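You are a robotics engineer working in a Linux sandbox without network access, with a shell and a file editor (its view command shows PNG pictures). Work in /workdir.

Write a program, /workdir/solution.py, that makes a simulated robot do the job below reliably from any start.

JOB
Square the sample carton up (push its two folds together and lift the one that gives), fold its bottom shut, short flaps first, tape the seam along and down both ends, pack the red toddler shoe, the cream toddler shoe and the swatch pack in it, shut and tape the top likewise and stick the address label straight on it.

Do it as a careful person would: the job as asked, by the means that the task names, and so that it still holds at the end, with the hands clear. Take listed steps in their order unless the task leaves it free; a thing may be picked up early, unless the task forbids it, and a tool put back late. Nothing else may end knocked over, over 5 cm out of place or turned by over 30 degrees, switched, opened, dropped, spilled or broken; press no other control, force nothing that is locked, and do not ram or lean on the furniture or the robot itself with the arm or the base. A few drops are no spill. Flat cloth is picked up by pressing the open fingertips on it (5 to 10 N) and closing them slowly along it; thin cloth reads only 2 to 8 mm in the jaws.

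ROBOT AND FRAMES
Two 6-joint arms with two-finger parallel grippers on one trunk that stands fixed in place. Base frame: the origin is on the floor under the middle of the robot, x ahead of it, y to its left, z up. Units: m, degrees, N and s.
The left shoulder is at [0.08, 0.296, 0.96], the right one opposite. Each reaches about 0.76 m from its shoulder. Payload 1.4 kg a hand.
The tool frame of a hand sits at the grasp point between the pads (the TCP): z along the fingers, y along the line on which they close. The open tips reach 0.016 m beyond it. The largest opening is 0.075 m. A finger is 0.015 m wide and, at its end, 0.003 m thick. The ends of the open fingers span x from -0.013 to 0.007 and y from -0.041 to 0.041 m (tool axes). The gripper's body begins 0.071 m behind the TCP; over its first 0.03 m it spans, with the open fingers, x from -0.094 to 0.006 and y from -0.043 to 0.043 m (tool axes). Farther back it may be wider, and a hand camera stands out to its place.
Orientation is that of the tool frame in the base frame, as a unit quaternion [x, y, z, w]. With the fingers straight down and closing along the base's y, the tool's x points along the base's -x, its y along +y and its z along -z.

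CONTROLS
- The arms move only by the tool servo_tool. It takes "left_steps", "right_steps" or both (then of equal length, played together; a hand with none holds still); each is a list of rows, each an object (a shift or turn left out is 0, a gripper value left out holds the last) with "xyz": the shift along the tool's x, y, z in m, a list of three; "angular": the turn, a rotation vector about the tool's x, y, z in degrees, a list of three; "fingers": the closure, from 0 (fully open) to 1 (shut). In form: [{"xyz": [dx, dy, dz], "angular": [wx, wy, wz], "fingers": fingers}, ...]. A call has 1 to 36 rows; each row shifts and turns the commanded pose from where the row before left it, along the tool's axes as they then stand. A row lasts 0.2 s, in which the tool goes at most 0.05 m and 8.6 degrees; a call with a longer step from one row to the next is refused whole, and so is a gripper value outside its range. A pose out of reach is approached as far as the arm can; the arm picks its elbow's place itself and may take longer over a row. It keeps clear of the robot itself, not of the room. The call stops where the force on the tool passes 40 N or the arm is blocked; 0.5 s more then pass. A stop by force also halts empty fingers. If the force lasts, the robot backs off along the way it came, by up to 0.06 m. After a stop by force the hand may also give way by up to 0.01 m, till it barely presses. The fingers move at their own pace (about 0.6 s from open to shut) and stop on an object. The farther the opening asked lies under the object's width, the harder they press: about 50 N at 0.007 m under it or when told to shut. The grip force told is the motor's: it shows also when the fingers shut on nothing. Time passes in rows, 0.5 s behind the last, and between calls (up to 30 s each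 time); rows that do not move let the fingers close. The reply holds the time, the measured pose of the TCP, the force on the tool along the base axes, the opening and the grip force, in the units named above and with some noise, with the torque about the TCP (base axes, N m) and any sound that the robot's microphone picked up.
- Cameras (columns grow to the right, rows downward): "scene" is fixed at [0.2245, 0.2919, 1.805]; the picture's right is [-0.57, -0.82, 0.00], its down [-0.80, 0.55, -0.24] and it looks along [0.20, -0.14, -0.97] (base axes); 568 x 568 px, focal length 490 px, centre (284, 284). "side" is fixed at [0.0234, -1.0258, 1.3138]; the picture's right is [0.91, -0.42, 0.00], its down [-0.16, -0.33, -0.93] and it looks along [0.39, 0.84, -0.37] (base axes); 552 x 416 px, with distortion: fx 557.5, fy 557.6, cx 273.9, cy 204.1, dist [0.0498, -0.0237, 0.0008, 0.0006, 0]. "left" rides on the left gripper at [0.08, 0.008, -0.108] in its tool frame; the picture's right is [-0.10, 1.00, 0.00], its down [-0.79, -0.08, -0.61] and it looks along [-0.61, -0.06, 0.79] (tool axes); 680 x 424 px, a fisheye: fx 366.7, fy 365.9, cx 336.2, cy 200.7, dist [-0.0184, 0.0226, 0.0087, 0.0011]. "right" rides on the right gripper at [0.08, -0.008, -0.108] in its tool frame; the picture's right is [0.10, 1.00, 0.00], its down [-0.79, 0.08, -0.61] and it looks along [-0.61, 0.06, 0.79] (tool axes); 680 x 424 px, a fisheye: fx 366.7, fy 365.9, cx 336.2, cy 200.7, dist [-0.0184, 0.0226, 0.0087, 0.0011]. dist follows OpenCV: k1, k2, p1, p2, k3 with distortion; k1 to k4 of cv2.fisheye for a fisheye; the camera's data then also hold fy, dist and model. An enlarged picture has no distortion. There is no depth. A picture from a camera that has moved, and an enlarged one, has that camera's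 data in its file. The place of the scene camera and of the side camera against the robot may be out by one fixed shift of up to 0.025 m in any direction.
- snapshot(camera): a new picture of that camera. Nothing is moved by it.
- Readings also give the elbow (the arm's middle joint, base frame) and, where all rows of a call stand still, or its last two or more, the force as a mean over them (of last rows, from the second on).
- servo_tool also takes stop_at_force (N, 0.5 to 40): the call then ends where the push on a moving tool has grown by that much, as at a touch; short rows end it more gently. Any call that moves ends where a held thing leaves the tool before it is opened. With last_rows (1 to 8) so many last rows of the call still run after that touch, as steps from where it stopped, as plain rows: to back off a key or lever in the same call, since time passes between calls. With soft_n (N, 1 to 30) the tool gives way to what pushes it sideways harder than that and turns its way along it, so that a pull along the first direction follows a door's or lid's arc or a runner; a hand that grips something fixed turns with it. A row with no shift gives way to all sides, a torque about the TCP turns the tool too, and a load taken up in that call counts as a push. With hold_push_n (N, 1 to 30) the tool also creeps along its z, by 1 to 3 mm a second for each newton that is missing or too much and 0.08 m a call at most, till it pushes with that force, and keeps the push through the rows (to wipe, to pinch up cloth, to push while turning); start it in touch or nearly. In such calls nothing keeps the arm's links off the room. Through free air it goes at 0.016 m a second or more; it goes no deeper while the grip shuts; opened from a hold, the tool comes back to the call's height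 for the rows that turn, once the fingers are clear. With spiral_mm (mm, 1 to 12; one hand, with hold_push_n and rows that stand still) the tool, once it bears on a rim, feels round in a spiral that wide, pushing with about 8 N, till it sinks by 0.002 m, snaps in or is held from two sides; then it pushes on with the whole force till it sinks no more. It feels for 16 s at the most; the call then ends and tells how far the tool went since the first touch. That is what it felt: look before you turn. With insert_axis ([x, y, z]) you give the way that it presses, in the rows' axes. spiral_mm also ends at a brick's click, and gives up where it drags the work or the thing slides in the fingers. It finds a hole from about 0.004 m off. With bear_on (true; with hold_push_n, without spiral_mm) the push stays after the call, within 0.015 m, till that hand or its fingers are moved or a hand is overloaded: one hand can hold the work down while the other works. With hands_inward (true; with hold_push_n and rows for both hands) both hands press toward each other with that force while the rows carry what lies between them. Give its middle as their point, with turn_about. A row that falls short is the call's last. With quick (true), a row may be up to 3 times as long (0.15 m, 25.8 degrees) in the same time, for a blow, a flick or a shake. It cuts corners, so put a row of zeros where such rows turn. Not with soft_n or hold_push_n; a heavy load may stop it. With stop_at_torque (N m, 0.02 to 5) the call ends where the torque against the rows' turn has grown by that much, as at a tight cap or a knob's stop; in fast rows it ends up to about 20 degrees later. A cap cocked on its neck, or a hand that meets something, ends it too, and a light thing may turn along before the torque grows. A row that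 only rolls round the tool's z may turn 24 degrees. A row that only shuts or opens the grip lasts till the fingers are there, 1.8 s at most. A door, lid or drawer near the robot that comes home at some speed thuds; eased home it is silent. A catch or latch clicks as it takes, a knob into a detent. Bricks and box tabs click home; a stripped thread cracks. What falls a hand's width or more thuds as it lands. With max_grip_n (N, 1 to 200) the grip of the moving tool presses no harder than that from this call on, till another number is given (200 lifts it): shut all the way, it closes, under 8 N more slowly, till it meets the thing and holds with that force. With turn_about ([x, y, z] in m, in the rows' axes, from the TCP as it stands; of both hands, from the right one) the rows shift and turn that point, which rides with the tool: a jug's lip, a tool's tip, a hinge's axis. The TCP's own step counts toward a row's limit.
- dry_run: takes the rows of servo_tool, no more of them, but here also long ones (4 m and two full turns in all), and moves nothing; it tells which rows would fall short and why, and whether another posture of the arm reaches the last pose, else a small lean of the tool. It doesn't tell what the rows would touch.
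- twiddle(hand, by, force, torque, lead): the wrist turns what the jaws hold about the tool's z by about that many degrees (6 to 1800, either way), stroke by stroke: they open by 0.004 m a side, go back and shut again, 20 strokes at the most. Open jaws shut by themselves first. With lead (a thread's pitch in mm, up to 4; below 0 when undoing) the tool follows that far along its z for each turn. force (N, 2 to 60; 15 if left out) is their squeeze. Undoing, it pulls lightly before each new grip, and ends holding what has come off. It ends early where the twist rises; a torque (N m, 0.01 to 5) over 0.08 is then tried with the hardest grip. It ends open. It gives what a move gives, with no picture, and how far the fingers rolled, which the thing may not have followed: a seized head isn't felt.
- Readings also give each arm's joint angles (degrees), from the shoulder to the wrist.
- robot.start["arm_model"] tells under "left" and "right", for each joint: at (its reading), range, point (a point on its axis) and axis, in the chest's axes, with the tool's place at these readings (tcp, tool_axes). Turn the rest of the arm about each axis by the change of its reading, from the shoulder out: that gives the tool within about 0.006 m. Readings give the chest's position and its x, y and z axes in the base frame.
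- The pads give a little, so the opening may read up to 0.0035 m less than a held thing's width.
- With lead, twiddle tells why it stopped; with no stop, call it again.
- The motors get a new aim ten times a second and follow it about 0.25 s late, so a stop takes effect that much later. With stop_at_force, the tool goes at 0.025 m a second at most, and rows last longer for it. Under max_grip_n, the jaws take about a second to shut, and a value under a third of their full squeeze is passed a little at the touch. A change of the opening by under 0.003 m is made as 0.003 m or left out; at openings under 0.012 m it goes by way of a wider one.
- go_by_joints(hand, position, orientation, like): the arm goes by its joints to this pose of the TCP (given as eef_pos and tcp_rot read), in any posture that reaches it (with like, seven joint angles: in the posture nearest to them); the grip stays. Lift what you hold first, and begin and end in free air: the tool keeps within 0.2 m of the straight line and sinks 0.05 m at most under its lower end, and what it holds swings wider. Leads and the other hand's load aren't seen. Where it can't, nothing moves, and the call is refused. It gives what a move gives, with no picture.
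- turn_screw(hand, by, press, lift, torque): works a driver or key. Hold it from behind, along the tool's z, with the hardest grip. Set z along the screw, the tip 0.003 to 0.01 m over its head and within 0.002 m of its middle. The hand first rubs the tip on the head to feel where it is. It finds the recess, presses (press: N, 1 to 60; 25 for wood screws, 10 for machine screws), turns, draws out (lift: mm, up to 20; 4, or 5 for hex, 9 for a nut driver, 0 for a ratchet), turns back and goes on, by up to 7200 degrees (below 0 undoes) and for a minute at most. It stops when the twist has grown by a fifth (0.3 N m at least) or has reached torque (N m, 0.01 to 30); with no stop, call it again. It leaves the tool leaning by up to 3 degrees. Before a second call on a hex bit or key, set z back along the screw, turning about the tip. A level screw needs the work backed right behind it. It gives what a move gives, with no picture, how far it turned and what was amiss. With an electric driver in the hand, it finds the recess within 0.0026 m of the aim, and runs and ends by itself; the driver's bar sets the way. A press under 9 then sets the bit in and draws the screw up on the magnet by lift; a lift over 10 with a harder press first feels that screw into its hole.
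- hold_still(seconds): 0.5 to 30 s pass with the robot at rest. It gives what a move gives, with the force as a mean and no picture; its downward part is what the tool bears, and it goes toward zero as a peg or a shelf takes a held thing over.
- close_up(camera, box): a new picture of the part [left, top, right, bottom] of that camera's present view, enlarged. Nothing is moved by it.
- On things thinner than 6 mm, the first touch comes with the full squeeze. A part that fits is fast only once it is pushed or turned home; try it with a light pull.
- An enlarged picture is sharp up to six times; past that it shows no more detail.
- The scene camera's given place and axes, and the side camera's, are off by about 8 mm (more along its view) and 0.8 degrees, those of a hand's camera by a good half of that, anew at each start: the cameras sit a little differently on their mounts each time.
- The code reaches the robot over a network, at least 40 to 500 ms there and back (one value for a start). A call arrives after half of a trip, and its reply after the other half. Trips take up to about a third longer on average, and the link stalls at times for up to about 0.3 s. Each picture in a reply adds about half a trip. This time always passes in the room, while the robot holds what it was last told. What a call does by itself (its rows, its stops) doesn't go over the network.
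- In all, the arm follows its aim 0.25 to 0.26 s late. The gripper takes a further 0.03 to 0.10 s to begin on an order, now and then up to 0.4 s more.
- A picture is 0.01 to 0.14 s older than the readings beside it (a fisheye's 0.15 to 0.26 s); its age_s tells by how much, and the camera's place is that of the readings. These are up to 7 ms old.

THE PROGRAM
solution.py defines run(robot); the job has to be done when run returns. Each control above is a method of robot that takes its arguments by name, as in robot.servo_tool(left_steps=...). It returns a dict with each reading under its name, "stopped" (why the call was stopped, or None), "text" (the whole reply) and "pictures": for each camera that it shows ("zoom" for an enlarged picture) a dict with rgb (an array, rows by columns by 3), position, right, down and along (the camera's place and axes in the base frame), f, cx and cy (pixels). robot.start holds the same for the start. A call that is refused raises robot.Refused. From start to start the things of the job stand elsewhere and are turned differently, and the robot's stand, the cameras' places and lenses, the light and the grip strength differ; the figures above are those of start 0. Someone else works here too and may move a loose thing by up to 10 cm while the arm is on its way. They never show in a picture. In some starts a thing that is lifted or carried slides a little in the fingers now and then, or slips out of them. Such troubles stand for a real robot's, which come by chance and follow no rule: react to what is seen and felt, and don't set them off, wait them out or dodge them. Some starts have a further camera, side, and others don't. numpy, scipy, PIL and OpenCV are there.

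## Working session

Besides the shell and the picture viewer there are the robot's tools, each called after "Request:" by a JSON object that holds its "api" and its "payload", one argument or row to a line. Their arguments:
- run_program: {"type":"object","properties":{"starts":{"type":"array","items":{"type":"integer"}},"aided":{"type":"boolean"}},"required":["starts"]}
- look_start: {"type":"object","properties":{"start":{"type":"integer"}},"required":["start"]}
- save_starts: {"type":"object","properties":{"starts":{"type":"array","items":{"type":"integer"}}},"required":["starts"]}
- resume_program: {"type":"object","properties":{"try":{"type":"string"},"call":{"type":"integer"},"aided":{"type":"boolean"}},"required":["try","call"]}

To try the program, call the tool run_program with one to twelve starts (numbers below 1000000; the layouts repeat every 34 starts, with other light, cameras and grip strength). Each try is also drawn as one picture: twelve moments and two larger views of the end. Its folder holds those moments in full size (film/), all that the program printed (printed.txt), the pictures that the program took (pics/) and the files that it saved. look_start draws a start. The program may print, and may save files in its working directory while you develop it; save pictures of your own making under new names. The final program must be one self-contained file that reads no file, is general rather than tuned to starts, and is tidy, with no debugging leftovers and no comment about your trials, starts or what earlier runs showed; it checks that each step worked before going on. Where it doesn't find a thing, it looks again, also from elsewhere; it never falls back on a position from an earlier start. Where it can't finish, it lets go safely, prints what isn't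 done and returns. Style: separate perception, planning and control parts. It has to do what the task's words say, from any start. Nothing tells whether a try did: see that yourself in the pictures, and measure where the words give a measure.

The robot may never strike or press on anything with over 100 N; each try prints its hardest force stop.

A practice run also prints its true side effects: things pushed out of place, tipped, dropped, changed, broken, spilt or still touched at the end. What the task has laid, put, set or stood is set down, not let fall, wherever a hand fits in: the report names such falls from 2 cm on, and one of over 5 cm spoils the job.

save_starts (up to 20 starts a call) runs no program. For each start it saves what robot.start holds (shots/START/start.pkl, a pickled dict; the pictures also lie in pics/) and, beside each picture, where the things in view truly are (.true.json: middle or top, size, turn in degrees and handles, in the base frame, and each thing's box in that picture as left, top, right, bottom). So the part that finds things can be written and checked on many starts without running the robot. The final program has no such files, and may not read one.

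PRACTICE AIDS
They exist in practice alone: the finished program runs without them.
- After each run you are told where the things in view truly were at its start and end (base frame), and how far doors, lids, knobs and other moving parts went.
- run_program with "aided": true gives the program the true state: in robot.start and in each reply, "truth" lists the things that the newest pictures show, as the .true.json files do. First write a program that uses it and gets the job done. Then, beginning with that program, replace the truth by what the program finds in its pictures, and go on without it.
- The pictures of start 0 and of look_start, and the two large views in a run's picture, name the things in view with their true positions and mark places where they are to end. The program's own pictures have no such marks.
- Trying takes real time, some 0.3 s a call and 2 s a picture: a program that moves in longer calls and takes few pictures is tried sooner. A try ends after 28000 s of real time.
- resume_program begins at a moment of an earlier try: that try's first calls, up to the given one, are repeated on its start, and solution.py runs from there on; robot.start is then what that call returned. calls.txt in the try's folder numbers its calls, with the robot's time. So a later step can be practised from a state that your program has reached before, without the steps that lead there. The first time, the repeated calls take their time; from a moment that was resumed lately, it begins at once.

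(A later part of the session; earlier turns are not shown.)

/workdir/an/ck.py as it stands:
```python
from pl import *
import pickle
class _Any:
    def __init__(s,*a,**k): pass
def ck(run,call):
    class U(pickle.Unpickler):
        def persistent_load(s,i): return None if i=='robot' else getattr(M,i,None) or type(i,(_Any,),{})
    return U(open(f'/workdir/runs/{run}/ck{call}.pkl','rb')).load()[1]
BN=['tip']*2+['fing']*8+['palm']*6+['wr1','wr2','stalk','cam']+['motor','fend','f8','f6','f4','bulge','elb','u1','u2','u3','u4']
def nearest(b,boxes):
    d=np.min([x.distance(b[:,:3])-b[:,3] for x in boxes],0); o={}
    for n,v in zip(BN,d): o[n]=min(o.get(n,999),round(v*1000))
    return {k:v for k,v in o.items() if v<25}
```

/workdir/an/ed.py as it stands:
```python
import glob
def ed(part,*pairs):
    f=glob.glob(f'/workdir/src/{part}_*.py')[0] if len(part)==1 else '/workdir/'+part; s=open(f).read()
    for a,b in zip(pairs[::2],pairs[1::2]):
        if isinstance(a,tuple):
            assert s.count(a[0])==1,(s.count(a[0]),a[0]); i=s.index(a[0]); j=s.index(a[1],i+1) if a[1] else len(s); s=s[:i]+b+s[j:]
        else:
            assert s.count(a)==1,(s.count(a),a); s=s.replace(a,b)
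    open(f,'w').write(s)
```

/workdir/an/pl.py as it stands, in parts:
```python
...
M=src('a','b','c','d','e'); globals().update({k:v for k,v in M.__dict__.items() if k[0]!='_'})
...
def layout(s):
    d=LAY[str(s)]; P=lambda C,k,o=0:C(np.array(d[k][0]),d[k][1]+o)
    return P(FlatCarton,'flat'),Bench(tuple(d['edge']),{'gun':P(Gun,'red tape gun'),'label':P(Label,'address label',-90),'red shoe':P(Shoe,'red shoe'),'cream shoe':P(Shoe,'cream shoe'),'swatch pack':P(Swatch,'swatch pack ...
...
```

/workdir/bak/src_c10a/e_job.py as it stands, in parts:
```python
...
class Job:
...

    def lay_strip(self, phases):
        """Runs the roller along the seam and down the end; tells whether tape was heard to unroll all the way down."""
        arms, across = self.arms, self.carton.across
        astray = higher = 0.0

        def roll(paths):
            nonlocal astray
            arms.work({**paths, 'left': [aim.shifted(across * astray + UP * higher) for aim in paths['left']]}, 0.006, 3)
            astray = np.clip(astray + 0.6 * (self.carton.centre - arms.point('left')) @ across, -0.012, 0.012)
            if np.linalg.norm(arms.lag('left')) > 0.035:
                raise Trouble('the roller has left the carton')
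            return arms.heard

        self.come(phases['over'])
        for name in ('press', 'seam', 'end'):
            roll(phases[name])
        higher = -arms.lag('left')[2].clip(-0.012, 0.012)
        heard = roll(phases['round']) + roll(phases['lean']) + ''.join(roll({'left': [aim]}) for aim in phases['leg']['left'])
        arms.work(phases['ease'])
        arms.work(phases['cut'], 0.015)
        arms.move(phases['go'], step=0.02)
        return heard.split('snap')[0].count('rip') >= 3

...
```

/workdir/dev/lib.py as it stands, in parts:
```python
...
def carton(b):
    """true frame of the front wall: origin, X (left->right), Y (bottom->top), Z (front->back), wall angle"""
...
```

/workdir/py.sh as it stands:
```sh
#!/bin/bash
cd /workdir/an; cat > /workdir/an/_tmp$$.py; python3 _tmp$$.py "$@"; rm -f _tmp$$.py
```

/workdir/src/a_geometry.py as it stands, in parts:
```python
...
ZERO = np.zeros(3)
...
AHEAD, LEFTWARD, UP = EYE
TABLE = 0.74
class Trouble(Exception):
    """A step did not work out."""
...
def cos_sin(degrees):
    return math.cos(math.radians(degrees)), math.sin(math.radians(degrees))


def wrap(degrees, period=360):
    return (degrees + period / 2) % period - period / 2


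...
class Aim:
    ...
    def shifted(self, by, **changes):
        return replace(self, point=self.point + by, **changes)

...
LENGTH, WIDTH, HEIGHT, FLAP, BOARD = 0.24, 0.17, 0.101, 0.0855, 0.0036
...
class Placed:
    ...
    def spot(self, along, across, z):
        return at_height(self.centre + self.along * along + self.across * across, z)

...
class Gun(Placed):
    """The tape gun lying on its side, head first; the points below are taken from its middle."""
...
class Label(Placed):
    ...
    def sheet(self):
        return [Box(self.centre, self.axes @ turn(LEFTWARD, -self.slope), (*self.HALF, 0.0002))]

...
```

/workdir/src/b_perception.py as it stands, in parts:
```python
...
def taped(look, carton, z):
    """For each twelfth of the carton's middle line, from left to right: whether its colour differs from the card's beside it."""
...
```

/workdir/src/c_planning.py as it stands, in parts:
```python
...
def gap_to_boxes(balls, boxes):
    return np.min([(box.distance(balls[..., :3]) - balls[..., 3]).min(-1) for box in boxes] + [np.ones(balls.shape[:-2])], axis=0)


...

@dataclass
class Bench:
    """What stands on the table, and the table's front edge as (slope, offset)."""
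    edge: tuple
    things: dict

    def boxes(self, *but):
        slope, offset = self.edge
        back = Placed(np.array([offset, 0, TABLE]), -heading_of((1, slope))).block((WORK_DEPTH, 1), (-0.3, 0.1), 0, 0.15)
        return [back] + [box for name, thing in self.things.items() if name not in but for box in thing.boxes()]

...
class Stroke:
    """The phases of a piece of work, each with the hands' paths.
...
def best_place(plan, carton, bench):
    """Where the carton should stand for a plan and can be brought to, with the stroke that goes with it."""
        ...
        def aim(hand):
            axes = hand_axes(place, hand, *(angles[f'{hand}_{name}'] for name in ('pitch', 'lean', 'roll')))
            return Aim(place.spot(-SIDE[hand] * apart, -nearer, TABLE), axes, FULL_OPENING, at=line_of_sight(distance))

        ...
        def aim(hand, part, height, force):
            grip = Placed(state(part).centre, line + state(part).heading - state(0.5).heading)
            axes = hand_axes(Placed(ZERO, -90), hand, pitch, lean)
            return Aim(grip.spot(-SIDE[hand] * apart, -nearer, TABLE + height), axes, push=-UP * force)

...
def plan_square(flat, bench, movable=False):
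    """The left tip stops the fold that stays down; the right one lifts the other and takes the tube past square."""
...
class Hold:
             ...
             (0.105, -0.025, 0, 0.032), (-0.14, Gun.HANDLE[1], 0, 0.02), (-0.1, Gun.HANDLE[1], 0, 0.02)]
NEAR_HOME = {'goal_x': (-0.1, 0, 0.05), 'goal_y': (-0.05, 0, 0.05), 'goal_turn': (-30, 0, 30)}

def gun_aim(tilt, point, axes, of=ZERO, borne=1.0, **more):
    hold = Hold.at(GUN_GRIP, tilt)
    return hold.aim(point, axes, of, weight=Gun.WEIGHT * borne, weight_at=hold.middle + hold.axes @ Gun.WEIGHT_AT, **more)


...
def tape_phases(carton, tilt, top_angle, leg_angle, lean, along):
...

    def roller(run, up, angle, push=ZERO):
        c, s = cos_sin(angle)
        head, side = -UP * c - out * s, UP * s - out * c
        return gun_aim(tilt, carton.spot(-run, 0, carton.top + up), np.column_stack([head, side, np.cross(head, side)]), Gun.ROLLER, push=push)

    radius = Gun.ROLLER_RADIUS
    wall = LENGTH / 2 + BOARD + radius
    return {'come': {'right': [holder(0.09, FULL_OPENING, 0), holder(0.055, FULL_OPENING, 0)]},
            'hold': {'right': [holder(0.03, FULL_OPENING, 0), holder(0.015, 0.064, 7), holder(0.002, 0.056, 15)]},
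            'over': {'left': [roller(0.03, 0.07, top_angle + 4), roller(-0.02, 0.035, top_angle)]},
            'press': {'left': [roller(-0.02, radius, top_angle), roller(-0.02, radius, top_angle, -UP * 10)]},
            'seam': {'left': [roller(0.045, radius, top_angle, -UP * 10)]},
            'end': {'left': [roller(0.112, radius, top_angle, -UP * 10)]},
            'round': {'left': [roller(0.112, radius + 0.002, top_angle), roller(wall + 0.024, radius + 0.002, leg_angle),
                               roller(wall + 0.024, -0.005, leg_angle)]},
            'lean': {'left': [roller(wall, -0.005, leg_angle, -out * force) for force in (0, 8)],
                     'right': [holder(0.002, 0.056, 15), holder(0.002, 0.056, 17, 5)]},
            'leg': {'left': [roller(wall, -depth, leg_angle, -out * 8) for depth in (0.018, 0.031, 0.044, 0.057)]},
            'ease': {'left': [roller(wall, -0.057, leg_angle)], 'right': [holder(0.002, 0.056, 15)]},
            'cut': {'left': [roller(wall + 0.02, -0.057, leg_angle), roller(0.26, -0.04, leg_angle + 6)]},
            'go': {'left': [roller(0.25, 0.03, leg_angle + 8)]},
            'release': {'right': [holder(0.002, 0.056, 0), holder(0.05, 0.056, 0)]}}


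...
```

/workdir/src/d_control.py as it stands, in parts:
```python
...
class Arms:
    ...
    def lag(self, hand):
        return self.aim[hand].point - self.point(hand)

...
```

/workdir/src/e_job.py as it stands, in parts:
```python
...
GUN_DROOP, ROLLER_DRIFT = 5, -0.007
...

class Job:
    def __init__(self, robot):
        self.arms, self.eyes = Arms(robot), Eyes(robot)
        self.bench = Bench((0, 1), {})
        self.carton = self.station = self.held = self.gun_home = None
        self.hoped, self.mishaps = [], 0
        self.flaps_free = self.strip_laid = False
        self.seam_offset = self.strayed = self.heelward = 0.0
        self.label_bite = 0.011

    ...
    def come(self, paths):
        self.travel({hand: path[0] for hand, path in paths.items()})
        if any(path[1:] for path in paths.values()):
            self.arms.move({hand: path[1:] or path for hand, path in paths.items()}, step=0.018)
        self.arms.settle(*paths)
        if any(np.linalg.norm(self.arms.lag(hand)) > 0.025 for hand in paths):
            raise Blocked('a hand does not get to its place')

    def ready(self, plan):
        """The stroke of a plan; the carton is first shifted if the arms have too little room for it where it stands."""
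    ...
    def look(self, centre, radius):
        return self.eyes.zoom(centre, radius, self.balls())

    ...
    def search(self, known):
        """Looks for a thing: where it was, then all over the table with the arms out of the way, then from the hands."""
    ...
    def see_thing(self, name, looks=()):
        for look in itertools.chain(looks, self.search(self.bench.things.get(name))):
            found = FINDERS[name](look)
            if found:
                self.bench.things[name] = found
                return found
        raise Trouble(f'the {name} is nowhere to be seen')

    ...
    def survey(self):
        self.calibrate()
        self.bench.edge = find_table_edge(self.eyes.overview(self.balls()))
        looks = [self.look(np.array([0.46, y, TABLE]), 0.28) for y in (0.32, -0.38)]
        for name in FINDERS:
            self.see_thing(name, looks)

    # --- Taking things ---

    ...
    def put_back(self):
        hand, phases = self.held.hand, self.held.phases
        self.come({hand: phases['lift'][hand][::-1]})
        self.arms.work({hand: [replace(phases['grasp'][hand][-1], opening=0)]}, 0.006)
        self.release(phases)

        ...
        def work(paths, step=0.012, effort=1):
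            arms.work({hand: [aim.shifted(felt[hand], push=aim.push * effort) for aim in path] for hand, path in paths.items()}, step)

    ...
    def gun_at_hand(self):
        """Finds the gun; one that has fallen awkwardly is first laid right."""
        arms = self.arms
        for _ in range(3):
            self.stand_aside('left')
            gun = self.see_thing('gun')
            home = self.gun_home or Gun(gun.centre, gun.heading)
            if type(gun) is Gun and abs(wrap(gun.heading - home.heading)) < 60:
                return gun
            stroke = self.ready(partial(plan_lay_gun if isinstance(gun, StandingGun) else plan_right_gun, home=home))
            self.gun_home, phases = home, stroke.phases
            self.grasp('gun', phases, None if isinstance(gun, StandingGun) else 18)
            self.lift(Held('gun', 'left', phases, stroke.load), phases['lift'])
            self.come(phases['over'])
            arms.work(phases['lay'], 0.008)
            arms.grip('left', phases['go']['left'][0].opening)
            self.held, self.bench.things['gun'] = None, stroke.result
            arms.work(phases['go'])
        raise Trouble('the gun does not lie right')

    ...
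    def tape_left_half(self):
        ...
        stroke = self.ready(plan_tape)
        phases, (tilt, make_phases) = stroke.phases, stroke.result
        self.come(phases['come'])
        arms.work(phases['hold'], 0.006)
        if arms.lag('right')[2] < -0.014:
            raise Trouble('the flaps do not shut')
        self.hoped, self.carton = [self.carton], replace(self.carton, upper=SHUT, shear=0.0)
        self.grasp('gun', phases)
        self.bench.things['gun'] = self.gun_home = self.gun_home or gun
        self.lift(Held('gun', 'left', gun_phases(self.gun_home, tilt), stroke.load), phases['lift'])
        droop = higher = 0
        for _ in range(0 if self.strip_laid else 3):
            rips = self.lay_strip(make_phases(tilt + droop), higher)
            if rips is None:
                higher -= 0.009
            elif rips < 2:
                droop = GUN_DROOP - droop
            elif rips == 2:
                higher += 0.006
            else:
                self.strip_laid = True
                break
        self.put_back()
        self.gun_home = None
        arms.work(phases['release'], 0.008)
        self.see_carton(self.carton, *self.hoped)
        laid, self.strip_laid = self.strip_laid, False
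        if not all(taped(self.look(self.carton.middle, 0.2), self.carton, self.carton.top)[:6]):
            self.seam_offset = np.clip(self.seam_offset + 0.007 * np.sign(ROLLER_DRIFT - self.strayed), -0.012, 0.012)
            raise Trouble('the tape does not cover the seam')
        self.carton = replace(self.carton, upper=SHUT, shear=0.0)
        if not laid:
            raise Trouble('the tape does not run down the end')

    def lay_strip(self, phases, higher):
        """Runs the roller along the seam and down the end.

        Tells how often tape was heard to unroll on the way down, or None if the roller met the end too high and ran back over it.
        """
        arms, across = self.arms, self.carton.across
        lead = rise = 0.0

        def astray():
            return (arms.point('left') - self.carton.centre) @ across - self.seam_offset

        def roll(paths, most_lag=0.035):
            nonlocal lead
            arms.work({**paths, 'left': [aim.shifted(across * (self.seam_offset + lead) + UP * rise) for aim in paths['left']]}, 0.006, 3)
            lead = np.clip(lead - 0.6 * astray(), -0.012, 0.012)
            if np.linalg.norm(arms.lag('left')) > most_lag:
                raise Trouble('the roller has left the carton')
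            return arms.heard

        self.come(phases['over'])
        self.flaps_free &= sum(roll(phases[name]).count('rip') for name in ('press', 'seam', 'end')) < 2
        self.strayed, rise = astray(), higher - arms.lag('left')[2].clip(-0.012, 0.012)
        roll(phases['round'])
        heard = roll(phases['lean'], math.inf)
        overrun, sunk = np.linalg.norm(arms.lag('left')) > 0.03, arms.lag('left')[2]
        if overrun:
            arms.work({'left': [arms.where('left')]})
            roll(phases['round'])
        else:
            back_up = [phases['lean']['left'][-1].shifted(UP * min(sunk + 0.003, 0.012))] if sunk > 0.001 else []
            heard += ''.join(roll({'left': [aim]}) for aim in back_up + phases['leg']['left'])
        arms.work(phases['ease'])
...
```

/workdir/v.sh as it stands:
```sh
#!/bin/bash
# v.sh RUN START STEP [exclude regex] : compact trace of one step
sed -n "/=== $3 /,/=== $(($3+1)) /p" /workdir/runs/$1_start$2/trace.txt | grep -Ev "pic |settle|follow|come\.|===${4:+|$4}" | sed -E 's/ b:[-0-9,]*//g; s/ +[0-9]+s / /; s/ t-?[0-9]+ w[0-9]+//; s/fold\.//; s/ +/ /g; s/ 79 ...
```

```bash
cd /workdir && cp -r src bak/src_c14_0 && ./py.sh <<'E'
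from ed import ed
ed('c',"""    def roller(run, up, angle, push=ZERO):
        c, s = cos_sin(angle)
        head, side = -UP * c - out * s, UP * s - out * c
        return gun_aim(tilt, carton.spot(-run, 0, carton.top + up), np.column_stack([head, side, np.cross(head, side)]), Gun.ROLLER, push=push)
""","""    def roller(run, up, angle, push=ZERO):
        c, s = cos_sin(angle)
        head, side = -UP * c - out * s, UP * s - out * c
        point = carton.spot(-run, SEAM_SWAY if run < LENGTH / 2 else LEG_SWAY, carton.top + up)
        return gun_aim(tilt, point, np.column_stack([head, side, np.cross(head, side)]), Gun.ROLLER, push=push)
""",
"[roller(0.112, radius, top_angle, -UP * 10)]","[roller(0.119, radius, top_angle, -UP * 10)]",
"[roller(0.112, radius + 0.002, top_angle)","[roller(0.119, radius + 0.002, top_angle)",
"roller(wall + 0.024, -0.005, leg_angle)","roller(wall + 0.024, -0.003, leg_angle)",
"[roller(wall, -0.005, leg_angle, -out * force)","[roller(wall, -0.003, leg_angle, -out * force)",
"for depth in (0.018, 0.031, 0.044, 0.057)","for depth in (0.016, 0.03, 0.044, 0.057)",
"NEAR_HOME = {","SEAM_SWAY, LEG_SWAY = 0.002, -0.005\nNEAR_HOME = {")
ed('e',"self.flaps_free = self.strip_laid = False\n        self.seam_offset = self.strayed = self.heelward = 0.0",
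"self.flaps_free = self.strip_laid = self.gun_taken = False\n        self.trim, self.strayed, self.heelward = Trim(), 0.0, 0.0",
"class Job:","""@dataclass
class Trim:
    \"\"\"What the roller's way is shifted by after it has left a part bare: across the seam, at its end, and up the wall.\"\"\"
    aside: float = 0.0
    farther: float = 0.0
    higher: float = 0.0


class Job:""",
"""            self.see_thing(name, looks)
""","""            self.see_thing(name, looks)
        self.gun_home = self.bench.things['gun']
""",
'''"""Finds the gun; one that has fallen awkwardly is first laid right."""''','''"""Finds the gun. Where someone else has put it is its new home; one that has fallen awkwardly is first laid right."""''',
"""            home = self.gun_home or Gun(gun.centre, gun.heading)
            if type(gun) is Gun and abs(wrap(gun.heading - home.heading)) < 60:
                return gun
            stroke = self.ready(partial(plan_lay_gun if isinstance(gun, StandingGun) else plan_right_gun, home=home))
            self.gun_home, phases = home, stroke.phases
""","""            if not self.gun_taken and np.linalg.norm((gun.centre - self.gun_home.centre)[:2]) > 0.028:
                self.gun_home = Gun(gun.centre, gun.heading)
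            if type(gun) is Gun and abs(wrap(gun.heading - self.gun_home.heading)) < 60:
                return gun
            stroke = self.ready(partial(plan_lay_gun if isinstance(gun, StandingGun) else plan_right_gun, home=self.gun_home))
            self.gun_taken, phases = True, stroke.phases
""",
"self.bench.things['gun'] = self.gun_home = self.gun_home or gun","self.bench.things['gun'], self.gun_taken = self.gun_home, True",
("        droop = higher = 0\n","        arms.work(phases['release'], 0.008)"),"""        droop, trim = 0, self.trim
        for _ in range(0 if self.strip_laid else 3):
            rips = self.lay_strip(make_phases(tilt + droop))
            if rips is None:
                trim.higher -= 0.009
            elif rips < 2:
                droop = GUN_DROOP - droop
            elif rips == 2:
                trim.higher += 0.006
            else:
                self.strip_laid = True
                break
        self.put_back()
        self.gun_taken = False
""",
("        if not all(taped(self.look(self.carton.middle","            raise Trouble('the tape does not cover the seam')"),"""        end, *seam = taped(self.look(self.carton.middle, 0.2), self.carton, self.carton.top)[:6]
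        if not end or not all(seam):
            trim.farther = min(trim.farther + 0.005 * (not end), 0.015)
            if not all(seam) or trim.farther > 0.007:
                trim.aside = np.clip(trim.aside + 0.007 * np.sign(ROLLER_DRIFT - self.strayed), -0.012, 0.012)
""",
"def lay_strip(self, phases, higher):","def lay_strip(self, phases):",
("        arms, across = self.arms, self.carton.across\n        lead = rise","        roll(phases['round'])\n        heard"),"""        arms, trim, across = self.arms, self.trim, self.carton.across
        lead = rise = 0.0

        def astray():
            return lead - arms.lag('left') @ across

        def roll(paths, most_lag=0.035):
            nonlocal lead
            arms.work({**paths, 'left': [aim.shifted(across * (trim.aside + lead) + UP * rise) for aim in paths['left']]}, 0.006, 3)
            self.off, lead = astray(), np.clip(lead - 0.6 * astray(), -0.012, 0.012)
            if np.linalg.norm(arms.lag('left')) > most_lag:
                raise Trouble('the roller has left the carton')
            return arms.heard

        self.come(phases['over'])
        end = {'left': [aim.shifted(-self.carton.along * trim.farther) for aim in phases['end']['left']]}
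        self.flaps_free &= sum(roll(paths).count('rip') for paths in (phases['press'], phases['seam'], end)) < 2
        self.strayed, rise = self.off, trim.higher - arms.lag('left')[2].clip(-0.012, 0.012)
""")
ed('e',"""        lead = rise = 0.0

        def astray():
            return lead - arms.lag('left') @ across
""","""        lead = rise = astray = 0.0
""","nonlocal lead\n","nonlocal lead, astray\n",
"            self.off, lead = astray(), np.clip(lead - 0.6 * astray(), -0.012, 0.012)\n","            astray = lead - arms.lag('left') @ across\n            lead = np.clip(lead - 0.6 * astray, -0.012, 0.012)\n",
"self.strayed, rise = self.off,","self.strayed, rise = astray,")
E
grep -n "seam_offset\|gun_home" src/*.py | cut -c1-150; W=120 ./v.sh 062 89 1 "drag|shift|SEE|draw_back" | head -60; sed -n '286,347p' src/c_planning.py
```

```text
src/e_job.py:69:        self.carton = self.station = self.held = self.gun_home = None
src/e_job.py:278:        self.gun_home = self.bench.things['gun']
src/e_job.py:532:            if not self.gun_taken and np.linalg.norm((gun.centre - self.gun_home.centre)[:2]) > 0.028:
src/e_job.py:533:                self.gun_home = Gun(gun.centre, gun.heading)
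src/e_job.py:534:            if type(gun) is Gun and abs(wrap(gun.heading - self.gun_home.heading)) < 60:
src/e_job.py:536:            stroke = self.ready(partial(plan_lay_gun if isinstance(gun, StandingGun) else plan_right_gun, home=self.gun_home))
src/e_job.py:560:        self.bench.things['gun'], self.gun_taken = self.gun_home, True
src/e_job.py:561:        self.lift(Held('gun', 'left', gun_phases(self.gun_home, tilt), stroke.load), phases['lift'])
 PLAN strain 0.16
 39 square l[7 -2 2]f2 r[6 3 -2]f2 c[422 -35 747] h-102 t:0,0,-,- 
 40 square l[7 3 2]f6 r[7 4 -3]f6 c[419 -46 747] h-102 
 41 square l[6 2 0]f10 r[-2 -2 -1]f10 c[423 -46 757] h-101 
 42 square l[5 9 -1]f25 r[-3 -7 -3]f25 c[423 -45 759] h-101 
 43 square l[5 2 -1]f12 r[0 8 10]f12 c[425 -39 782] h-101 t:0,-3,-,- 
 44 square l[5 2 -1]f12 r[0 8 10]f12 
 45 square l[5 5 -2]f17 r[0 6 9]f17 c[425 -40 782] h-101 
 46 square l[4 7 -3]f23 r[0 5 9]f23 c[425 -39 782] h-101 
 47 square l[-5 -2 0] r[10 0 1] c[423 -46 748] h-104 t:0,0,-,- 
!! Trying again: the fold did not give.
 PLAN strain 0.16
 55 square l[7 -2 3]f2 r[6 -1 -2]f2 c[423 -48 747] h-105 
 56 square l[6 -1 2]f6 r[6 1 -2]f6 c[422 -55 748] h-105 
 57 square l[7 1 1]f10 r[-5 -3 -4]f10 c[426 -55 759] h-103 
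 58 square l[7 9 -1]f25 r[-8 -8 -7]f25 c[427 -54 762] h-103 
 59 square l[5 2 -1]f12 r[-3 8 10]f12 c[429 -49 783] h-104 t:0,-3,-,- 
 60 square l[5 2 -1]f12 r[-3 8 9]f12 c[429 -48 783] h-104 
 61 square l[4 4 -2]f17 r[-3 7 9]f17 
 62 square l[3 7 -2]f23 r[-3 4 9]f23 c[429 -48 784] h-104 
 63 square l[-9 -1 -1] r[7 -1 0] c[428 -54 749] h-107 t:0,0,-,- 
!! Trying again: the fold did not give.
 PLAN strain 0.16
 71 square l[4 -2 2]f2 r[3 -1 -2]f2 c[426 -58 751] h-107 t:0,0,1,- 
 72 square l[3 -2 2]f6 r[2 -1 -3]f6 c[424 -65 750] h-107 t:0,0,-,- 
 73 square l[3 0 0]f10 r[-9 -3 -7]f10 c[429 -64 763] h-106 
 74 square l[4 8 -2]f25 r[-15 -7 -11]f25 c[431 -63 766] h-105 
 75 square l[-11 1 -3]f12 r[-4 2 8]f12 c[437 -55 788] h-109 t:-3,-3,-,- 
 76 square l[-11 1 -3]f12 r[-3 2 7]f12 c[437 -54 788] h-109 t:-3,-4,-,- 
 77 square l[-11 3 -4]f17 r[-4 1 7]f17 
 78 square l[-12 6 -5]f23 r[-4 -1 7]f23 
 79 square l[-15 -2 -4] r[0 -1 -3] c[432 -59 772] h-109 t:0,-1,-,- 
!! Trying again: the fold did not give.
 87 square.ERECT l[-6 -9 5]f1 r[-4 -6 -1]f1 c[415 -89 828] h-109 t:0,13,0,-6 
 88 square.BEAR r[-4 -6 0]f3 
 89 square.YIELD l[-3 -2 12] c[414 -89 827] h-110 t:0,1,-,-6 
 90 square.OVERBEND r[4 12 -9]f1 c[454 8 804] h-110 t:0,1,0,-6 
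 92 square.OVERBEND r[-6 -2 0]f1 c[436 -36 828] h-110 t:0,1,-,-6 
 93 square.OVERBEND.GO r[1 0 -4] c[436 -37 828] h-110 
def plan_square(flat, bench, movable=False):
    """The left tip stops the fold that stays down; the right one lifts the other and takes the tube past square."""
    face = np.array([0, 0.008, -0.016])

    def build(flat, pitch, lean, across, slide):
        along = flat.along

        def aim(hand, x, z, lean, push=ZERO, at=TIPS):
            axes = turn(flat.across, -SIDE[hand] * lean) @ hand_axes(flat, hand, pitch)
            return Aim(flat.spot(x - flat.HALF, across, TABLE + z), axes, push=push, at=at)

        def pair(*rows):
            return {'left': [left for left, _ in rows], 'right': [right for _, right in rows]}

        def beside(z, push=ZERO):
            return aim('left', -0.011, z, 0, push), aim('right', 0.425, z, 0, push)

        def squeeze(force, z, up):
            return aim('left', 0.005, 0, lean, along * force - UP * 2), aim('right', 0.418, z, 0, UP * up - along * force)

        def rise(angle, force, inward=0, outward=lean, at=TIPS):
            c, s = cos_sin(angle)
            push = (along + UP * WIDTH * s / (LENGTH + WIDTH * c)) * force
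            shift, climb = (slide * min(angle - 55, 35) / 35, 0.015) if at is face and angle >= 55 else (0, 0)
            x, z = (0.242, 0.007) if at is face else (0.246, -0.004)
            return (aim('left', 0.005 + shift + climb * c / s, climb, outward, push),
                    aim('right', x + shift + WIDTH * c, z + WIDTH * s, -inward, -push, at))

        def over(angle, inward, press, pull=1.1):
            c, s = cos_sin(angle + 2)
            push = (UP * c - along * s) * pull - (along * c + UP * s) * press
            return aim('right', 0.242 + slide + WIDTH * c, 0.007 + WIDTH * s, -inward, push, face)

        back = over(110, 15, 0, 0)
        away = aim('left', slide - 0.17, 0.16, 20)
        phases = {
            'come': pair(beside(0.13), beside(0.07), beside(0.045), beside(0.015)),
            'touch': pair(beside(0, -UP * 2)),
            'close': pair(squeeze(6, 0, -2)),
            'lift': pair(squeeze(10, 0, 0), squeeze(10, 0.02, 2)),
            'press': pair(squeeze(18, 0.02, 1), squeeze(25, 0.022, 2)),
            'raise': pair(rise(14, 22), rise(20, 17), rise(30, 12)),
            'open': pair(rise(42, 7), rise(55, 3), rise(70, 2), rise(80, 1.5), *[rise(angle, 0) for angle in (60, 40, 25, 15)]),
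            'regrip': {'left': [aim('left', -0.001, 0, lean)],
                       'right': [rise(15, 0)[1].shifted(along * 0.015), rise(20, 0, at=face)[1].shifted(along * 0.016)]},
            'erect': pair(*[rise(*row, at=face) for row in ((22, 3), (35, 2.5), (48, 2), (55, 1.5, 5), (65, 1.5, 12),
                                                            (78, 1.5, 22, 28), (90, 1.5, 32, 35), (97, 1.5, 35, 38))]),
            'bear': {'right': [over(95, 35, 3)]},
            'yield': {'left': [aim('left', slide - 0.025, 0.04, 38), away]},
            'overbend': {'right': [over(110, 35, 2), over(125, 30, 1.5), over(140, 20, 1), over(150, 15, 0.5)]},
            'ease': {'right': [over(140, 15, 0), over(125, 15, 0), over(110, 15, 0)]},
            'go': {'right': [back.shifted(UP * 0.07 + along * 0.03)]}}
        landing = np.array([(*path[2].point, 0.012) for path in phases['come'].values()])[:, None]
        return Stroke(phases, bench.things['gun'].boxes(), bare=0, snug=0.014, gaps=gap_to_boxes(landing, bench.boxes()),
                      result=Carton(flat.spot(LENGTH / 2 + slide - flat.HALF, 0, TABLE), flat.heading, lying=True))

    return tune(build, flat, bench, movable, ['gun'], pitch=(0, 10, 32, 2), lean=(21, 24, 27, 2), across=(-0.025, 0, 0.025),
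                slide=(0.09, 0.12, 0.13))


# --- Moving the squared carton ---
```

```bash
cd /workdir && cat an/sq.py | head -5; for d in runs/059_* runs/060_* runs/062_*; do echo -n "${d:6:2}:${d:14} "; sed -n "/=== 1 /,/=== 2 /p" $d/trace.txt | grep -E "square.*f(25|12|17|23) " | head -6 | sed -E 's/.*l\[[^]]*\]f([0-9]+) r\[([^]]*)\].* w([0-9]+) .*/f\1:w\3/' | cut -c1-8 | tr '\n' ' '; grep CAL $d/trace.txt | sed -E "s/.*'left': \(array\((\[[^]]*\]).*array\((\[[^]]*\]).*/\1\2/; s/ //g" | tail -1; done
```

```text
from ck import *
def why(s,bench,but=('gun',)):
    o=[]
    for h,tr in s.tracks().items():
        q,sl=inverse(h,np.array([a.tcp for a in tr]),np.array([a.axes for a in tr])); b=arm_balls(h,q,[a.opening for a in tr])
59:77 f25:w10 f12:w31 [-0.4,-0.2,0.6,2.5,0.4,0.2][0.3,-0.1,0.8,2.3,1.3,0.4]
59:78 f25:w12 f12:w33 [-0.7,-0.1,0.6,-2.2,-1.7,-0.5][-0.4,-0.3,-0.4,-2.,-1.,-0.5]
59:79 f25:w12 f12:w31 [-1.1,-0.1,0.7,2.2,-0.9,1.1][-0.,-0.2,0.5,-1.6,-0.8,1.1]
59:80 f25:w12 f12:w33 [-0.3,0.,0.7,-0.,1.2,-0.7][0.6,-0.4,0.2,-1.5,0.9,-2.2]
59:81 f25:w11 f12:w33 [-0.1,-0.1,0.1,-0.9,-0.1,-0.2][0.2,-0.,0.2,1.5,1.9,-2.4]
59:82 f25:w11 f12:w31 f25:w11 f12:w30 [-0.9,0.,0.8,-0.8,-0.5,-2.8][0.3,-0.4,0.1,-4.1,0.6,-0.6]
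59:84 f25:w11 f12:w30 [-0.1,-0.,0.6,-1.1,1.9,-1.4][0.2,-0.3,0.,-1.9,0.5,0.7]
59:85 f25:w11 f12:w32 [0.1,0.2,-0.3,-1.,-0.4,-1.6][-0.1,-0.2,0.2,0.7,1.2,-1.4]
60:86 f25:w11 f12:w32 [0.5,-0.1,-0.3,-3.4,2.1,-4.5][-0.1,-0.,0.1,1.8,1.9,1.1]
60:87 f25:w9 f12:w31 [0.,-0.1,-0.1,-2.8,-0.9,-0.3][-0.4,0.,0.,2.7,-0.1,0.7]
60:88 f25:w11 f12:w30 [0.2,-0.,-0.,-1.1,2.3,2.1][0.1,-0.,0.1,-1.4,1.2,-1.1]
60:89 f25:w10 f12:w22 f25:w12 f12:w22 f25:w12 f12:w21 [-0.3,0.,0.1,4.4,0.4,-1.3][0.2,-0.,0.,-0.7,0.2,-2.7]
60:90 f25:w2 f12:w2 f25:w11 f12:w32 [0.3,0.,0.1,-1.3,0.9,-2.][-0.,0.,0.2,2.9,-0.1,1.1]
60:91 f25:w11 f12:w31 [-0.1,-0.,0.1,-3.2,-0.2,1.7][-0.1,0.,0.2,1.7,-0.3,1.5]
60:92 f25:w11 f12:w31 [0.3,-0.,0.1,-0.2,2.7,-6.5][0.,0.,0.3,3.,1.4,-0.8]
60:94 f25:w11 f12:w32 [-0.2,0.,0.2,0.3,0.7,-0.2][-0.3,-0.,0.,0.6,-2.8,-0.2]
60:95 f25:w13 f12:w34 [0.3,-0.,0.1,-3.3,0.2,-1.3][0.1,0.,0.1,1.5,-0.1,-3.3]
60:96 f25:w11 f12:w30 [-0.2,0.,0.2,2.6,-0.3,-2.][0.3,-0.,-0.,-3.7,0.4,0.2]
62:100 f25:w2 f12:w30 f12:w30 [-0.2,-0.,0.2,0.3,-2.1,-0.8][-0.1,-0.1,0.1,1.,0.2,-1.3]
62:101 f25:w9 f12:w30 f12:w30 [-0.,0.,0.1,2.7,0.8,-1.2][0.1,0.,0.3,5.,0.,-2.4]
62:102 f25:w14 f12:w33 f12:w33 [0.,-0.,-0.2,-1.,-1.8,-0.6][-0.1,0.,0.1,2.5,0.8,-1.2]
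62:103 f25:w12 f12:w34 f12:w34 [-0.2,-0.,0.1,-2.2,-0.6,1.2][-0.1,-0.1,0.1,-1.4,-0.7,-1.4]
62:78 f25:w12 f12:w32 f12:w32 [-0.3,0.,0.3,-1.9,-1.7,-0.1][-0.1,-0.1,-0.1,-2.3,-0.9,-0.3]
62:85 f25:w11 f12:w32 f12:w32 [0.1,-0.,-0.2,-0.8,-0.3,-1.7][0.1,-0.,0.,0.8,1.3,-1.2]
62:88 f25:w12 f12:w31 f12:w31 [0.3,-0.,-0.2,-1.3,2.3,2.1][0.1,-0.,0.1,-1.3,1.4,-1.7]
62:89 f25:w10 f12:w22 f12:w22 f17:w22 f23:w22 f25:w12 [-0.3,0.1,0.2,3.9,0.,-1.2][0.1,0.,-0.,-0.9,0.2,-3.1]
62:97 f25:w2 f12:w30 f12:w30 [-0.,-0.,-0.,-2.2,-0.6,-1.4][-0.3,-0.,0.1,0.1,-1.1,0.1]
62:98 [-0.4,0.1,0.3,2.8,0.2,0.7][-0.1,-0.,-0.,-0.3,-1.1,0.7]
62:99 f25:w10 f12:w31 f12:w31 [-0.2,0.,0.2,2.,1.2,0.4][-0.,-0.,0.2,1.7,0.8,0.8]
```

```bash
cd /workdir && grep -E "^ *(4[1-7]|7[4-9]|8[0-9]|9[0-3]) " runs/062_start89/trace.txt | sed -E 's/ +/ /g' | cut -c1-140; ls runs/060_start89/film; grep -E "^ *(4[1-4]) " runs/060_start89/trace.txt | sed -E 's/ +/ /g' | cut -c1-140; grep "SEE label\|SEE gun" runs/062_start89/trace.txt | head -2
```

```text
 41 86s square l[6 2 0]f10 r[-2 -2 -1]f10 c[423 -46 757] h-101 t0 w2 b:0,0,0,0 t:0,0,-,- 
 42 88s square l[5 9 -1]f25 r[-3 -7 -3]f25 c[423 -45 759] h-101 t0 w10 b:0,0,0,0 t:0,0,-,- 
 43 91s square l[5 2 -1]f12 r[0 8 10]f12 c[425 -39 782] h-101 t-1 w22 b:0,0,0,0 t:0,-3,-,- 
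 44 92s square l[5 2 -1]f12 r[0 8 10]f12 c[425 -39 782] h-101 t-1 w22 b:0,0,0,0 t:0,-3,-,- 
 45 94s square l[5 5 -2]f17 r[0 6 9]f17 c[425 -40 782] h-101 t-1 w22 b:0,0,0,0 t:0,-3,-,- 
 46 95s square l[4 7 -3]f23 r[0 5 9]f23 c[425 -39 782] h-101 t-1 w22 b:0,0,0,0 t:0,-3,-,- 
 47 99s square l[-5 -2 0] r[10 0 1] c[423 -46 748] h-104 t0 w2 b:0,0,0,0 t:0,0,-,- 
 74 166s square l[4 8 -2]f25 r[-15 -7 -11]f25 c[431 -63 766] h-105 t0 w15 b:0,0,0,0 t:0,0,-,- 
 75 168s square l[-11 1 -3]f12 r[-4 2 8]f12 c[437 -55 788] h-109 t-4 w21 b:0,0,0,0 t:-3,-3,-,- 
 76 170s square l[-11 1 -3]f12 r[-3 2 7]f12 c[437 -54 788] h-109 t-4 w21 b:0,0,0,0 t:-3,-4,-,- 
 77 171s square l[-11 3 -4]f17 r[-4 1 7]f17 c[437 -54 788] h-109 t-4 w21 b:0,0,0,0 t:-3,-4,-,- 
 78 173s square l[-12 6 -5]f23 r[-4 -1 7]f23 c[437 -54 788] h-109 t-4 w21 b:0,0,0,0 t:-3,-4,-,- 
 79 176s square l[-15 -2 -4] r[0 -1 -3] c[432 -59 772] h-109 t10 w4 b:-2,2,2,-1 t:0,-1,-,- 
 80 180s draw_back.let_go l[2 -2 7] r[-4 4 -2] c[428 -59 773] h-110 t4 w13 b:-1,1,-,-1 t:0,-1,-,-7 
 81 185s follow.travel.stand_aside l[-1 0 2] r[1 -2 -2] b:-,-,-,- t:-,-,-,- 
 83 191s follow.travel.come l[-2 0 -4] r[-1 3 2] c[428 -59 773] h-110 t4 w13 b:-1,1,-,- t:0,-1,1,-7 
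 84 194s come.square l[2 -1 -4] r[4 1 3] c[427 -59 775] h-111 t0 w15 b:-1,1,1,- t:0,-1,1,- 
 85 195s settle.come.square l[1 -1 -3] r[-4 0 0] c[427 -59 775] h-111 t0 w15 b:-1,1,1,- t:0,-1,1,- 
 86 196s settle.come.square l[1 -1 -3] r[4 1 2] c[427 -59 775] h-111 t0 w15 b:-1,1,1,- t:0,-1,1,- 
 87 202s square.ERECT l[-6 -9 5]f1 r[-4 -6 -1]f1 c[415 -89 828] h-109 t1 w99 b:-1,1,1,- t:0,13,0,-6 
 88 204s square.BEAR r[-4 -6 0]f3 c[415 -89 828] h-109 t1 w100 b:-1,1,1,- t:0,13,0,-6 
 89 207s square.YIELD l[-3 -2 12] c[414 -89 827] h-110 t0 w99 b:-1,1,-,-1 t:0,1,-,-6 
 90 212s square.OVERBEND r[4 12 -9]f1 c[454 8 804] h-110 t0 w135 b:-1,0,0,- t:0,1,0,-6 
 92 230s square.OVERBEND r[-6 -2 0]f1 c[436 -36 828] h-110 t0 w95 b:-1,0,-,-1 t:0,1,-,-6 
 93 232s square.OVERBEND.GO r[1 0 -4] c[436 -37 828] h-110 t0 w94 b:-1,0,-,-1 t:0,1,-,-6 
00_0s.png
01_7s.png
02_32s.png
03_50s.png
04_63s.png
05_87s.png
06_103s.png
07_123s.png
08_144s.png
09_162s.png
10_193s.png
11_199s.png
 41 86s square l[6 2 0]f10 r[1 -3 -1]f10 c[422 -43 757] h-101 t0 w2 b:0,0,0,0 t:0,0,-,- 
 42 89s square l[5 9 -2]f25 r[-4 -8 -4]f25 c[424 -42 759] h-101 t0 w10 b:0,0,0,0 t:0,0,-,- 
 43 91s square l[1 2 -4]f12 r[0 6 9]f12 c[427 -35 783] h-102 t-2 w22 b:0,0,0,0 t:-1,-2,-,- 
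 44 94s square l[-6 -1 -3] r[9 0 0] c[423 -43 748] h-104 t0 w2 b:0,0,0,0 t:-1,0,-,- 
   SEE gun [438 261] 18.4 err [-2 -3] -0.6  
   SEE label [535 -290] 160.3 err [-1 -3] 0.3  
```

```bash
cd /workdir && sed -n '1,170p' src/c_planning.py; tail -4 src/a_geometry.py
```

```text
# ======================================================================================================
# PLANNING
# ======================================================================================================

# --- Room for the arms ---

FINGER_BALLS = np.array([(x, side * y, z, radius) for x, y, z, radius in (
    (-0.003, 0, 0.008, 0.005), (0, 0.002, -0.02, 0.006), (-0.035, 0.003, -0.02, 0.006),
    (-0.002, 0.008, -0.055, 0.01), (-0.065, 0.008, -0.055, 0.01)) for side in (1, -1)])
HAND_BALLS = np.array([(x, y, -0.087, 0.016) for x in (-0.08, -0.044, -0.008) for y in (-0.029, 0.029)]
                      + [(-0.044, 0, -0.13, 0.033), (-0.044, 0, -0.17, 0.04), (0.04, 0, -0.122, 0.012), (0.092, 0, -0.124, 0.024)])
LINK_RADII = (0.038, 0.048, 0.042, 0.04, 0.044, 0.075, 0.05, 0.05, 0.045, 0.042, 0.042)
NO_BALLS = np.zeros((0, 4))
TRUNK = Box(np.array([0, 0, 0.66]), EYE, (0.165, 0.435, 0.205))
MAST = Box(np.array([-0.06, 0, 1.3]), EYE, (0.056, 0.056, 0.5))
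ROUND_TRUNK = replace(TRUNK, half=(0.185, 0.45, 0.225))
SHOULDERS = np.array([(0.08, 0.3 * side, z, 0.064) for side in (1, -1) for z in (0.88, 0.92, 0.96)])
UNSEEN_THINGS = Box(np.array([0.55, 0, TABLE]), EYE, (0.35, 0.7, 0.08))
WORK_DEPTH = 0.42
JOINT_MARGIN, CLEARANCE = 7, 0.014
FINGERS_DOWN = np.array([[0, -1, 0], [-1, 0, 0], [0, 0, -1.0]])


def arm_balls(hand, joints, opening, load=NO_BALLS):
    """Balls (x, y, z, radius) round an arm, from its fingertips to its shoulder, and round what it holds."""
    tcp, axes, elbow, forearm_end = forward(hand, joints)
    local = np.vstack([FINGER_BALLS, HAND_BALLS, load])
    spread = np.r_[np.resize((0.5, -0.5), len(FINGER_BALLS)), np.zeros(len(local) - len(FINGER_BALLS))][:, None] * LEFTWARD
    tool = tcp[..., None, :] + (local[:, :3] + np.asarray(opening)[..., None, None] * spread) @ np.swapaxes(axes, -1, -2)
    wrist, swing = tcp - axes @ WRIST_TO_TCP, turn(UP, -SIDE[hand] * np.asarray(joints)[..., 0])[..., 1]
    links = [wrist + np.cross(wrist - forearm_end, swing) * 0.73]
    links += [elbow + (forearm_end - elbow) * share + np.cross(forearm_end - elbow, swing) * bulge
              for share, bulge in ((1, 0), (0.8, 0.03), (0.6, 0.06), (0.4, 0.07), (0.19, 0.11), (0, 0))]
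    links += [elbow + (arm_base(hand) - elbow) * share for share in (0.25, 0.5, 0.75, 1)]
    centres = np.concatenate([tool, np.stack(links, -2)], -2)
    return np.concatenate([centres, np.broadcast_to(np.r_[local[:, 3], LINK_RADII], centres.shape[:-1])[..., None]], -1)


def balls_at(hand, aims):
    joints, _ = inverse(hand, np.array([aim.tcp for aim in aims]), np.array([aim.axes for aim in aims]))
    return arm_balls(hand, joints, [aim.opening for aim in aims])


def gap_to_boxes(balls, boxes):
    return np.min([(box.distance(balls[..., :3]) - balls[..., 3]).min(-1) for box in boxes] + [np.ones(balls.shape[:-2])], axis=0)


def gap_between(first, second):
    apart = np.linalg.norm(first[..., :, None, :3] - second[..., None, :, :3], axis=-1)
    return (apart - first[..., :, None, 3] - second[..., None, :, 3]).min((-1, -2), initial=1)


def gap_to_robot_and_table(balls):
    outer = balls[..., len(FINGER_BALLS):-9, :]
    return np.min([(outer[..., 2] - outer[..., 3]).min(-1) - TABLE, gap_to_boxes(balls[..., :-9, :], [TRUNK]), gap_to_boxes(balls, [MAST]),
                   gap_between(balls[..., :-8, :], SHOULDERS), gap_between(balls[..., :-9, :], balls[..., -4:, :]) - 0.015], axis=0)


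@dataclass
class Bench:
    """What stands on the table, and the table's front edge as (slope, offset)."""
    edge: tuple
    things: dict

    def boxes(self, *but):
        slope, offset = self.edge
        back = Placed(np.array([offset, 0, TABLE]), -heading_of((1, slope))).block((WORK_DEPTH, 1), (-0.3, 0.1), 0, 0.15)
        return [back] + [box for name, thing in self.things.items() if name not in but for box in thing.boxes()]

    def room_for(self, carton):
        """How far the carton keeps from the other things, and its footing from the table's edge."""
        flat = isinstance(carton, FlatCarton)
        length, width = (carton.HALF, HEIGHT / 2) if flat else (LENGTH / 2, HEIGHT / 2 if carton.lying else WIDTH / 2)
        footing = carton.block((-length, length), (-width, width), 0, 0).corners()
        width += FLAP * (flat or carton.lying)
        outline = edge_points([carton.block((-length, length), (-width, width), 0.02, 0.02)])
        beyond = footing[:, 0] - np.polyval(self.edge, footing[:, 1])
        return [beyond.min(), min(box.distance(outline).min() for box in self.boxes()) + (0.006 if flat else -0.01)]


@dataclass
class Stroke:
    """The phases of a piece of work, each with the hands' paths.

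    All of a hand but its first `bare` balls keeps off the boxes of the `work`, with a margin that is smaller by `snug`.
    """
    phases: dict
    work: list = ()
    bare: int = len(FINGER_BALLS)
    snug: float = 0.0
    load: np.ndarray = field(default_factory=NO_BALLS.copy)
    gaps: list = ()
    result: object = None
    place: object = None
    strain: float = 0.0
    cost: float = 0.0

    @property
    def sound(self):
        return self.strain < 0.8

    def tracks(self):
        """Each hand's aims through all phases, in step."""
        tracks = {hand: [] for paths in self.phases.values() for hand in paths}
        for paths in self.phases.values():
            count = max(len(path) for path in paths.values())
            for hand, track in tracks.items():
                path = paths.get(hand) or track[-1:] or next(later[hand][:1] for later in self.phases.values() if hand in later)
                track += path + path[-1:] * (count - len(path))
        return tracks

    def strains(self, boxes):
        """For each aim and each limit: 0 while the margin is kept, 1 at the limit."""
        slacks, gaps, arms = [], [self.gaps], []
        for hand, track in self.tracks().items():
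            joints, slack = inverse(hand, np.array([aim.tcp for aim in track]), np.array([aim.axes for aim in track]))
            balls = arm_balls(hand, joints, [aim.opening for aim in track], self.load if hand == 'left' else NO_BALLS)
            own = np.concatenate([balls[:, :len(FINGER_BALLS) + len(HAND_BALLS)], balls[:, -len(LINK_RADII):]], axis=1)
            slacks.append(slack)
            gaps += [gap_to_boxes(own, boxes), gap_to_boxes(own[:, self.bare:], self.work) + self.snug, gap_to_robot_and_table(own)]
            arms.append(balls)
        if len(arms) == 2:
            gaps.append(gap_between(*arms) - 0.004)
        return np.concatenate([1 - np.concatenate(slacks) / JOINT_MARGIN, 1 - np.concatenate(gaps) / CLEARANCE]).clip(0)


def tune(build, place, bench, movable=False, but=(), **ranges):
    """The stroke build(place, **values) that best keeps its margins.

    Each range is (low, liked, high) or (low, liked, high, weight). With `movable`, the place is sought too.
    """
    if movable:
        ranges.update(dx=(-0.15, 0, 0.15), dy=(-0.15, 0, 0.15), turned=(-50, 0, 50))
    low, liked, high, weight = np.array([(*span, 1)[:4] for span in ranges.values()], float).T
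    boxes = bench.boxes(*but)

    def stroke_for(x):
        values = dict(zip(ranges, low + x * (high - low)))
        spot = place.moved(values.pop('dx'), values.pop('dy'), values.pop('turned')) if movable else place
        stroke = build(spot, **values)
        return replace(stroke, place=spot, gaps=[*stroke.gaps, *(bench.room_for(spot) if movable else ())])

    start = np.clip((liked - low) / (high - low), 0.005, 0.995)
    best = least_squares(lambda x: np.r_[stroke_for(x).strains(boxes), weight * (x - start)], start,
                         bounds=(0, 1), max_nfev=22, ftol=0.01, xtol=0.002)
    stroke = stroke_for(best.x)
    return replace(stroke, strain=stroke.strains(boxes).max(), cost=best.cost)


def cheapest(strokes):
    return min(strokes, key=lambda stroke: stroke.cost)


def best_place(plan, carton, bench):
    """Where the carton should stand for a plan and can be brought to, with the stroke that goes with it."""
    def rated(heading, ahead=0.0):
        stroke = plan(carton.moved(ahead, 0, wrap(heading - carton.heading)), bench, movable=True)
        way = np.r_[(stroke.place.centre - carton.centre)[:2], stroke.place.heading - carton.heading]
        rooms = np.array([bench.room_for(carton.moved(*way * share))[1] for share in np.linspace(0, 1, 7)])
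        squeeze = max(min(rooms[0], CLEARANCE) - rooms.min(), 0) / CLEARANCE
        return replace(stroke, cost=stroke.cost + np.sum((way / (0.3, 0.3, 70)) ** 2) + 3 * squeeze ** 2)

    best = cheapest(map(rated, (np.clip(carton.heading, -100, -80), -115, -62)))
    for ahead, heading in itertools.product((0.02, -0.03), (-80, -103, -70)):
        if best.strain > 0.6:
            best = cheapest([best, rated(heading, ahead)])
    return best



    def boxes(self):
        return self.sheet() + [self.block((-0.086, 0.034), (-0.06, 0.06), 0, self.FEEDER_HEIGHT)]
```

```bash
cd /workdir && ./py.sh <<'E'
from ed import ed
ed('c',"""        return Stroke(phases, bench.things['gun'].boxes(), bare=0, snug=0.014, gaps=gap_to_boxes(landing, bench.boxes()),
""","""        rising = np.array([(*flat.spot(flat.HALF - 0.01, out, TABLE + 0.07), 0) for out in np.linspace(-1, 1, 12) * (HEIGHT / 2 + FLAP)])
        return Stroke(phases, bench.things['gun'].boxes(), bare=0, snug=0.014,
                      gaps=[*gap_to_boxes(landing, bench.boxes()), gap_to_boxes(rising, bench.things['label'].sheet())],
""")
E
./py.sh <<'E'
from ck import *
import glob,re
for run in ('062_start89',):
    c=sorted(int(re.search(r'ck(\d+)',f)[1]) for f in glob.glob(f'../runs/{run}/ck*.pkl'))[1]; j=ck(run,c)
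    s=M.plan_square(j.carton,j.bench); print(run,s.strain,np.round(s.gaps,3)); b=M.best_place(M.plan_square,j.carton,j.bench); print(b.strain,b.place.centre-j.carton.centre,b.place.heading-j.carton.heading,np.round(b.gaps,3))
print([(i,round(float(s.gaps[2])*1000),round(float(s.strain),1)) for i in range(34) for s in [M.plan_square(*layout(i))] if s.gaps[2]<.014])
E
grep -B14 "flap stands up again" runs/062_start89/trace.txt | grep -v "pic\|settle" | sed -E 's/ +/ /g; s/ t:.*//' | cut -c1-130;  grep -B6 "flap does not go" runs/062_start101/trace.txt | grep -v "pic" | sed -E 's/ +/ /g' | cut -c1-150; grep -B14 "missed the red" runs/062_start102/trace.txt | grep  "SEE\|grip\|GRASP" | sed -E 's/ +/ /g' | cut -c1-150
```

```text
062_start89 0.6571428571428648 [0.033 0.105 0.005]
0.018931290996432315 [-0.0168 -0.0585  0.    ] -5.211937053979071 [0.098 0.124 0.014 0.031 0.02 ]
[(21, 5, 0.7)]
=== 4 fold the long bottom flaps (call 127, real 322s)
 PLAN strain 0.05
128 352s follow.travel.come l[1 -2 3] r[2 -2 -4] c[423 -79 876] h-99 t-89 w88 b:101,96,0,0
129 354s come.push_flaps.fold l[2 1 0] r[-1 -1 3] c[422 -79 876] h-99 t-89 w88 b:101,96,0,1
132 361s push_flaps.fold.WORK l[-3 3 -12]f7 r[-7 11 3]f7 c[450 -85 876] h-109 t-89 w91 b:101,96,78,35
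134 378s fold.EASE l[-2 0 -2] r[-1 4 -3] c[445 -83 876] h-109 t-89 w91 b:101,96,46,31
135 380s fold.GO l[-3 -1 -2] r[0 -1 -6] c[445 -83 876] h-109 t-89 w91 b:101,96,46,31
 SEE carton 0.2s [444 -85] -109.3 err [-1 -1] -0.0 shear 2 
138 388s follow.travel.stand_aside l[3 2 1] r[2 -3 2] b:-,-,-,-
!! Trying again: a long flap stands up again.
 SEE carton 0.1s [362 -61] -73.1 err [-12 1] -0.2 
361 980s follow.travel.come r[0 -1 -1] c[374 -62 792] h-72 t89 w89 b:89,-,90,90 t:101,87,57,-1 
362 981s come.push_flaps.fold r[0 0 -1] c[374 -62 792] h-72 t89 w89 b:89,-,90,90 t:101,87,57,-1 
363 984s push_flaps.fold.TAKE OVER r[1 -1 10]f10 c[374 -62 792] h-72 t89 w89 b:89,89,90,- t:101,88,69,-1 
364 989s push_flaps.fold.YIELD l[0 0 0] c[315 -58 792] h-83 t89 w89 b:-,89,90,90 t:85,84,26,-1 
365 990s push_flaps.fold.PRESS r[39 35 52]f18 c[286 -43 792] h-98 t90 w89 b:89,89,90,90 t:85,84,26,-1 
!! Trying again: a flap does not go down.
 SEE carton 0.2s [447 24] -57.7 err [-2 -4] -0.1 
335 892s grasp.GRASP l[-3 0 -12] c[448 28 792] h-57 t89 w90 b:92,94,90,90 t:1,-,1,-1 
338 grip left 0.000 -> 0.0000 ('red shoe', True, 'in tool', '[44 55 -21]', 'at', '[343 413 762]', 17.0, 0)
340 grip left 0.075 -> 0.0742 ('red shoe', True, 'in tool', '[43 84 -26]', 'at', '[343 413 762]', 17.0, 0)
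```

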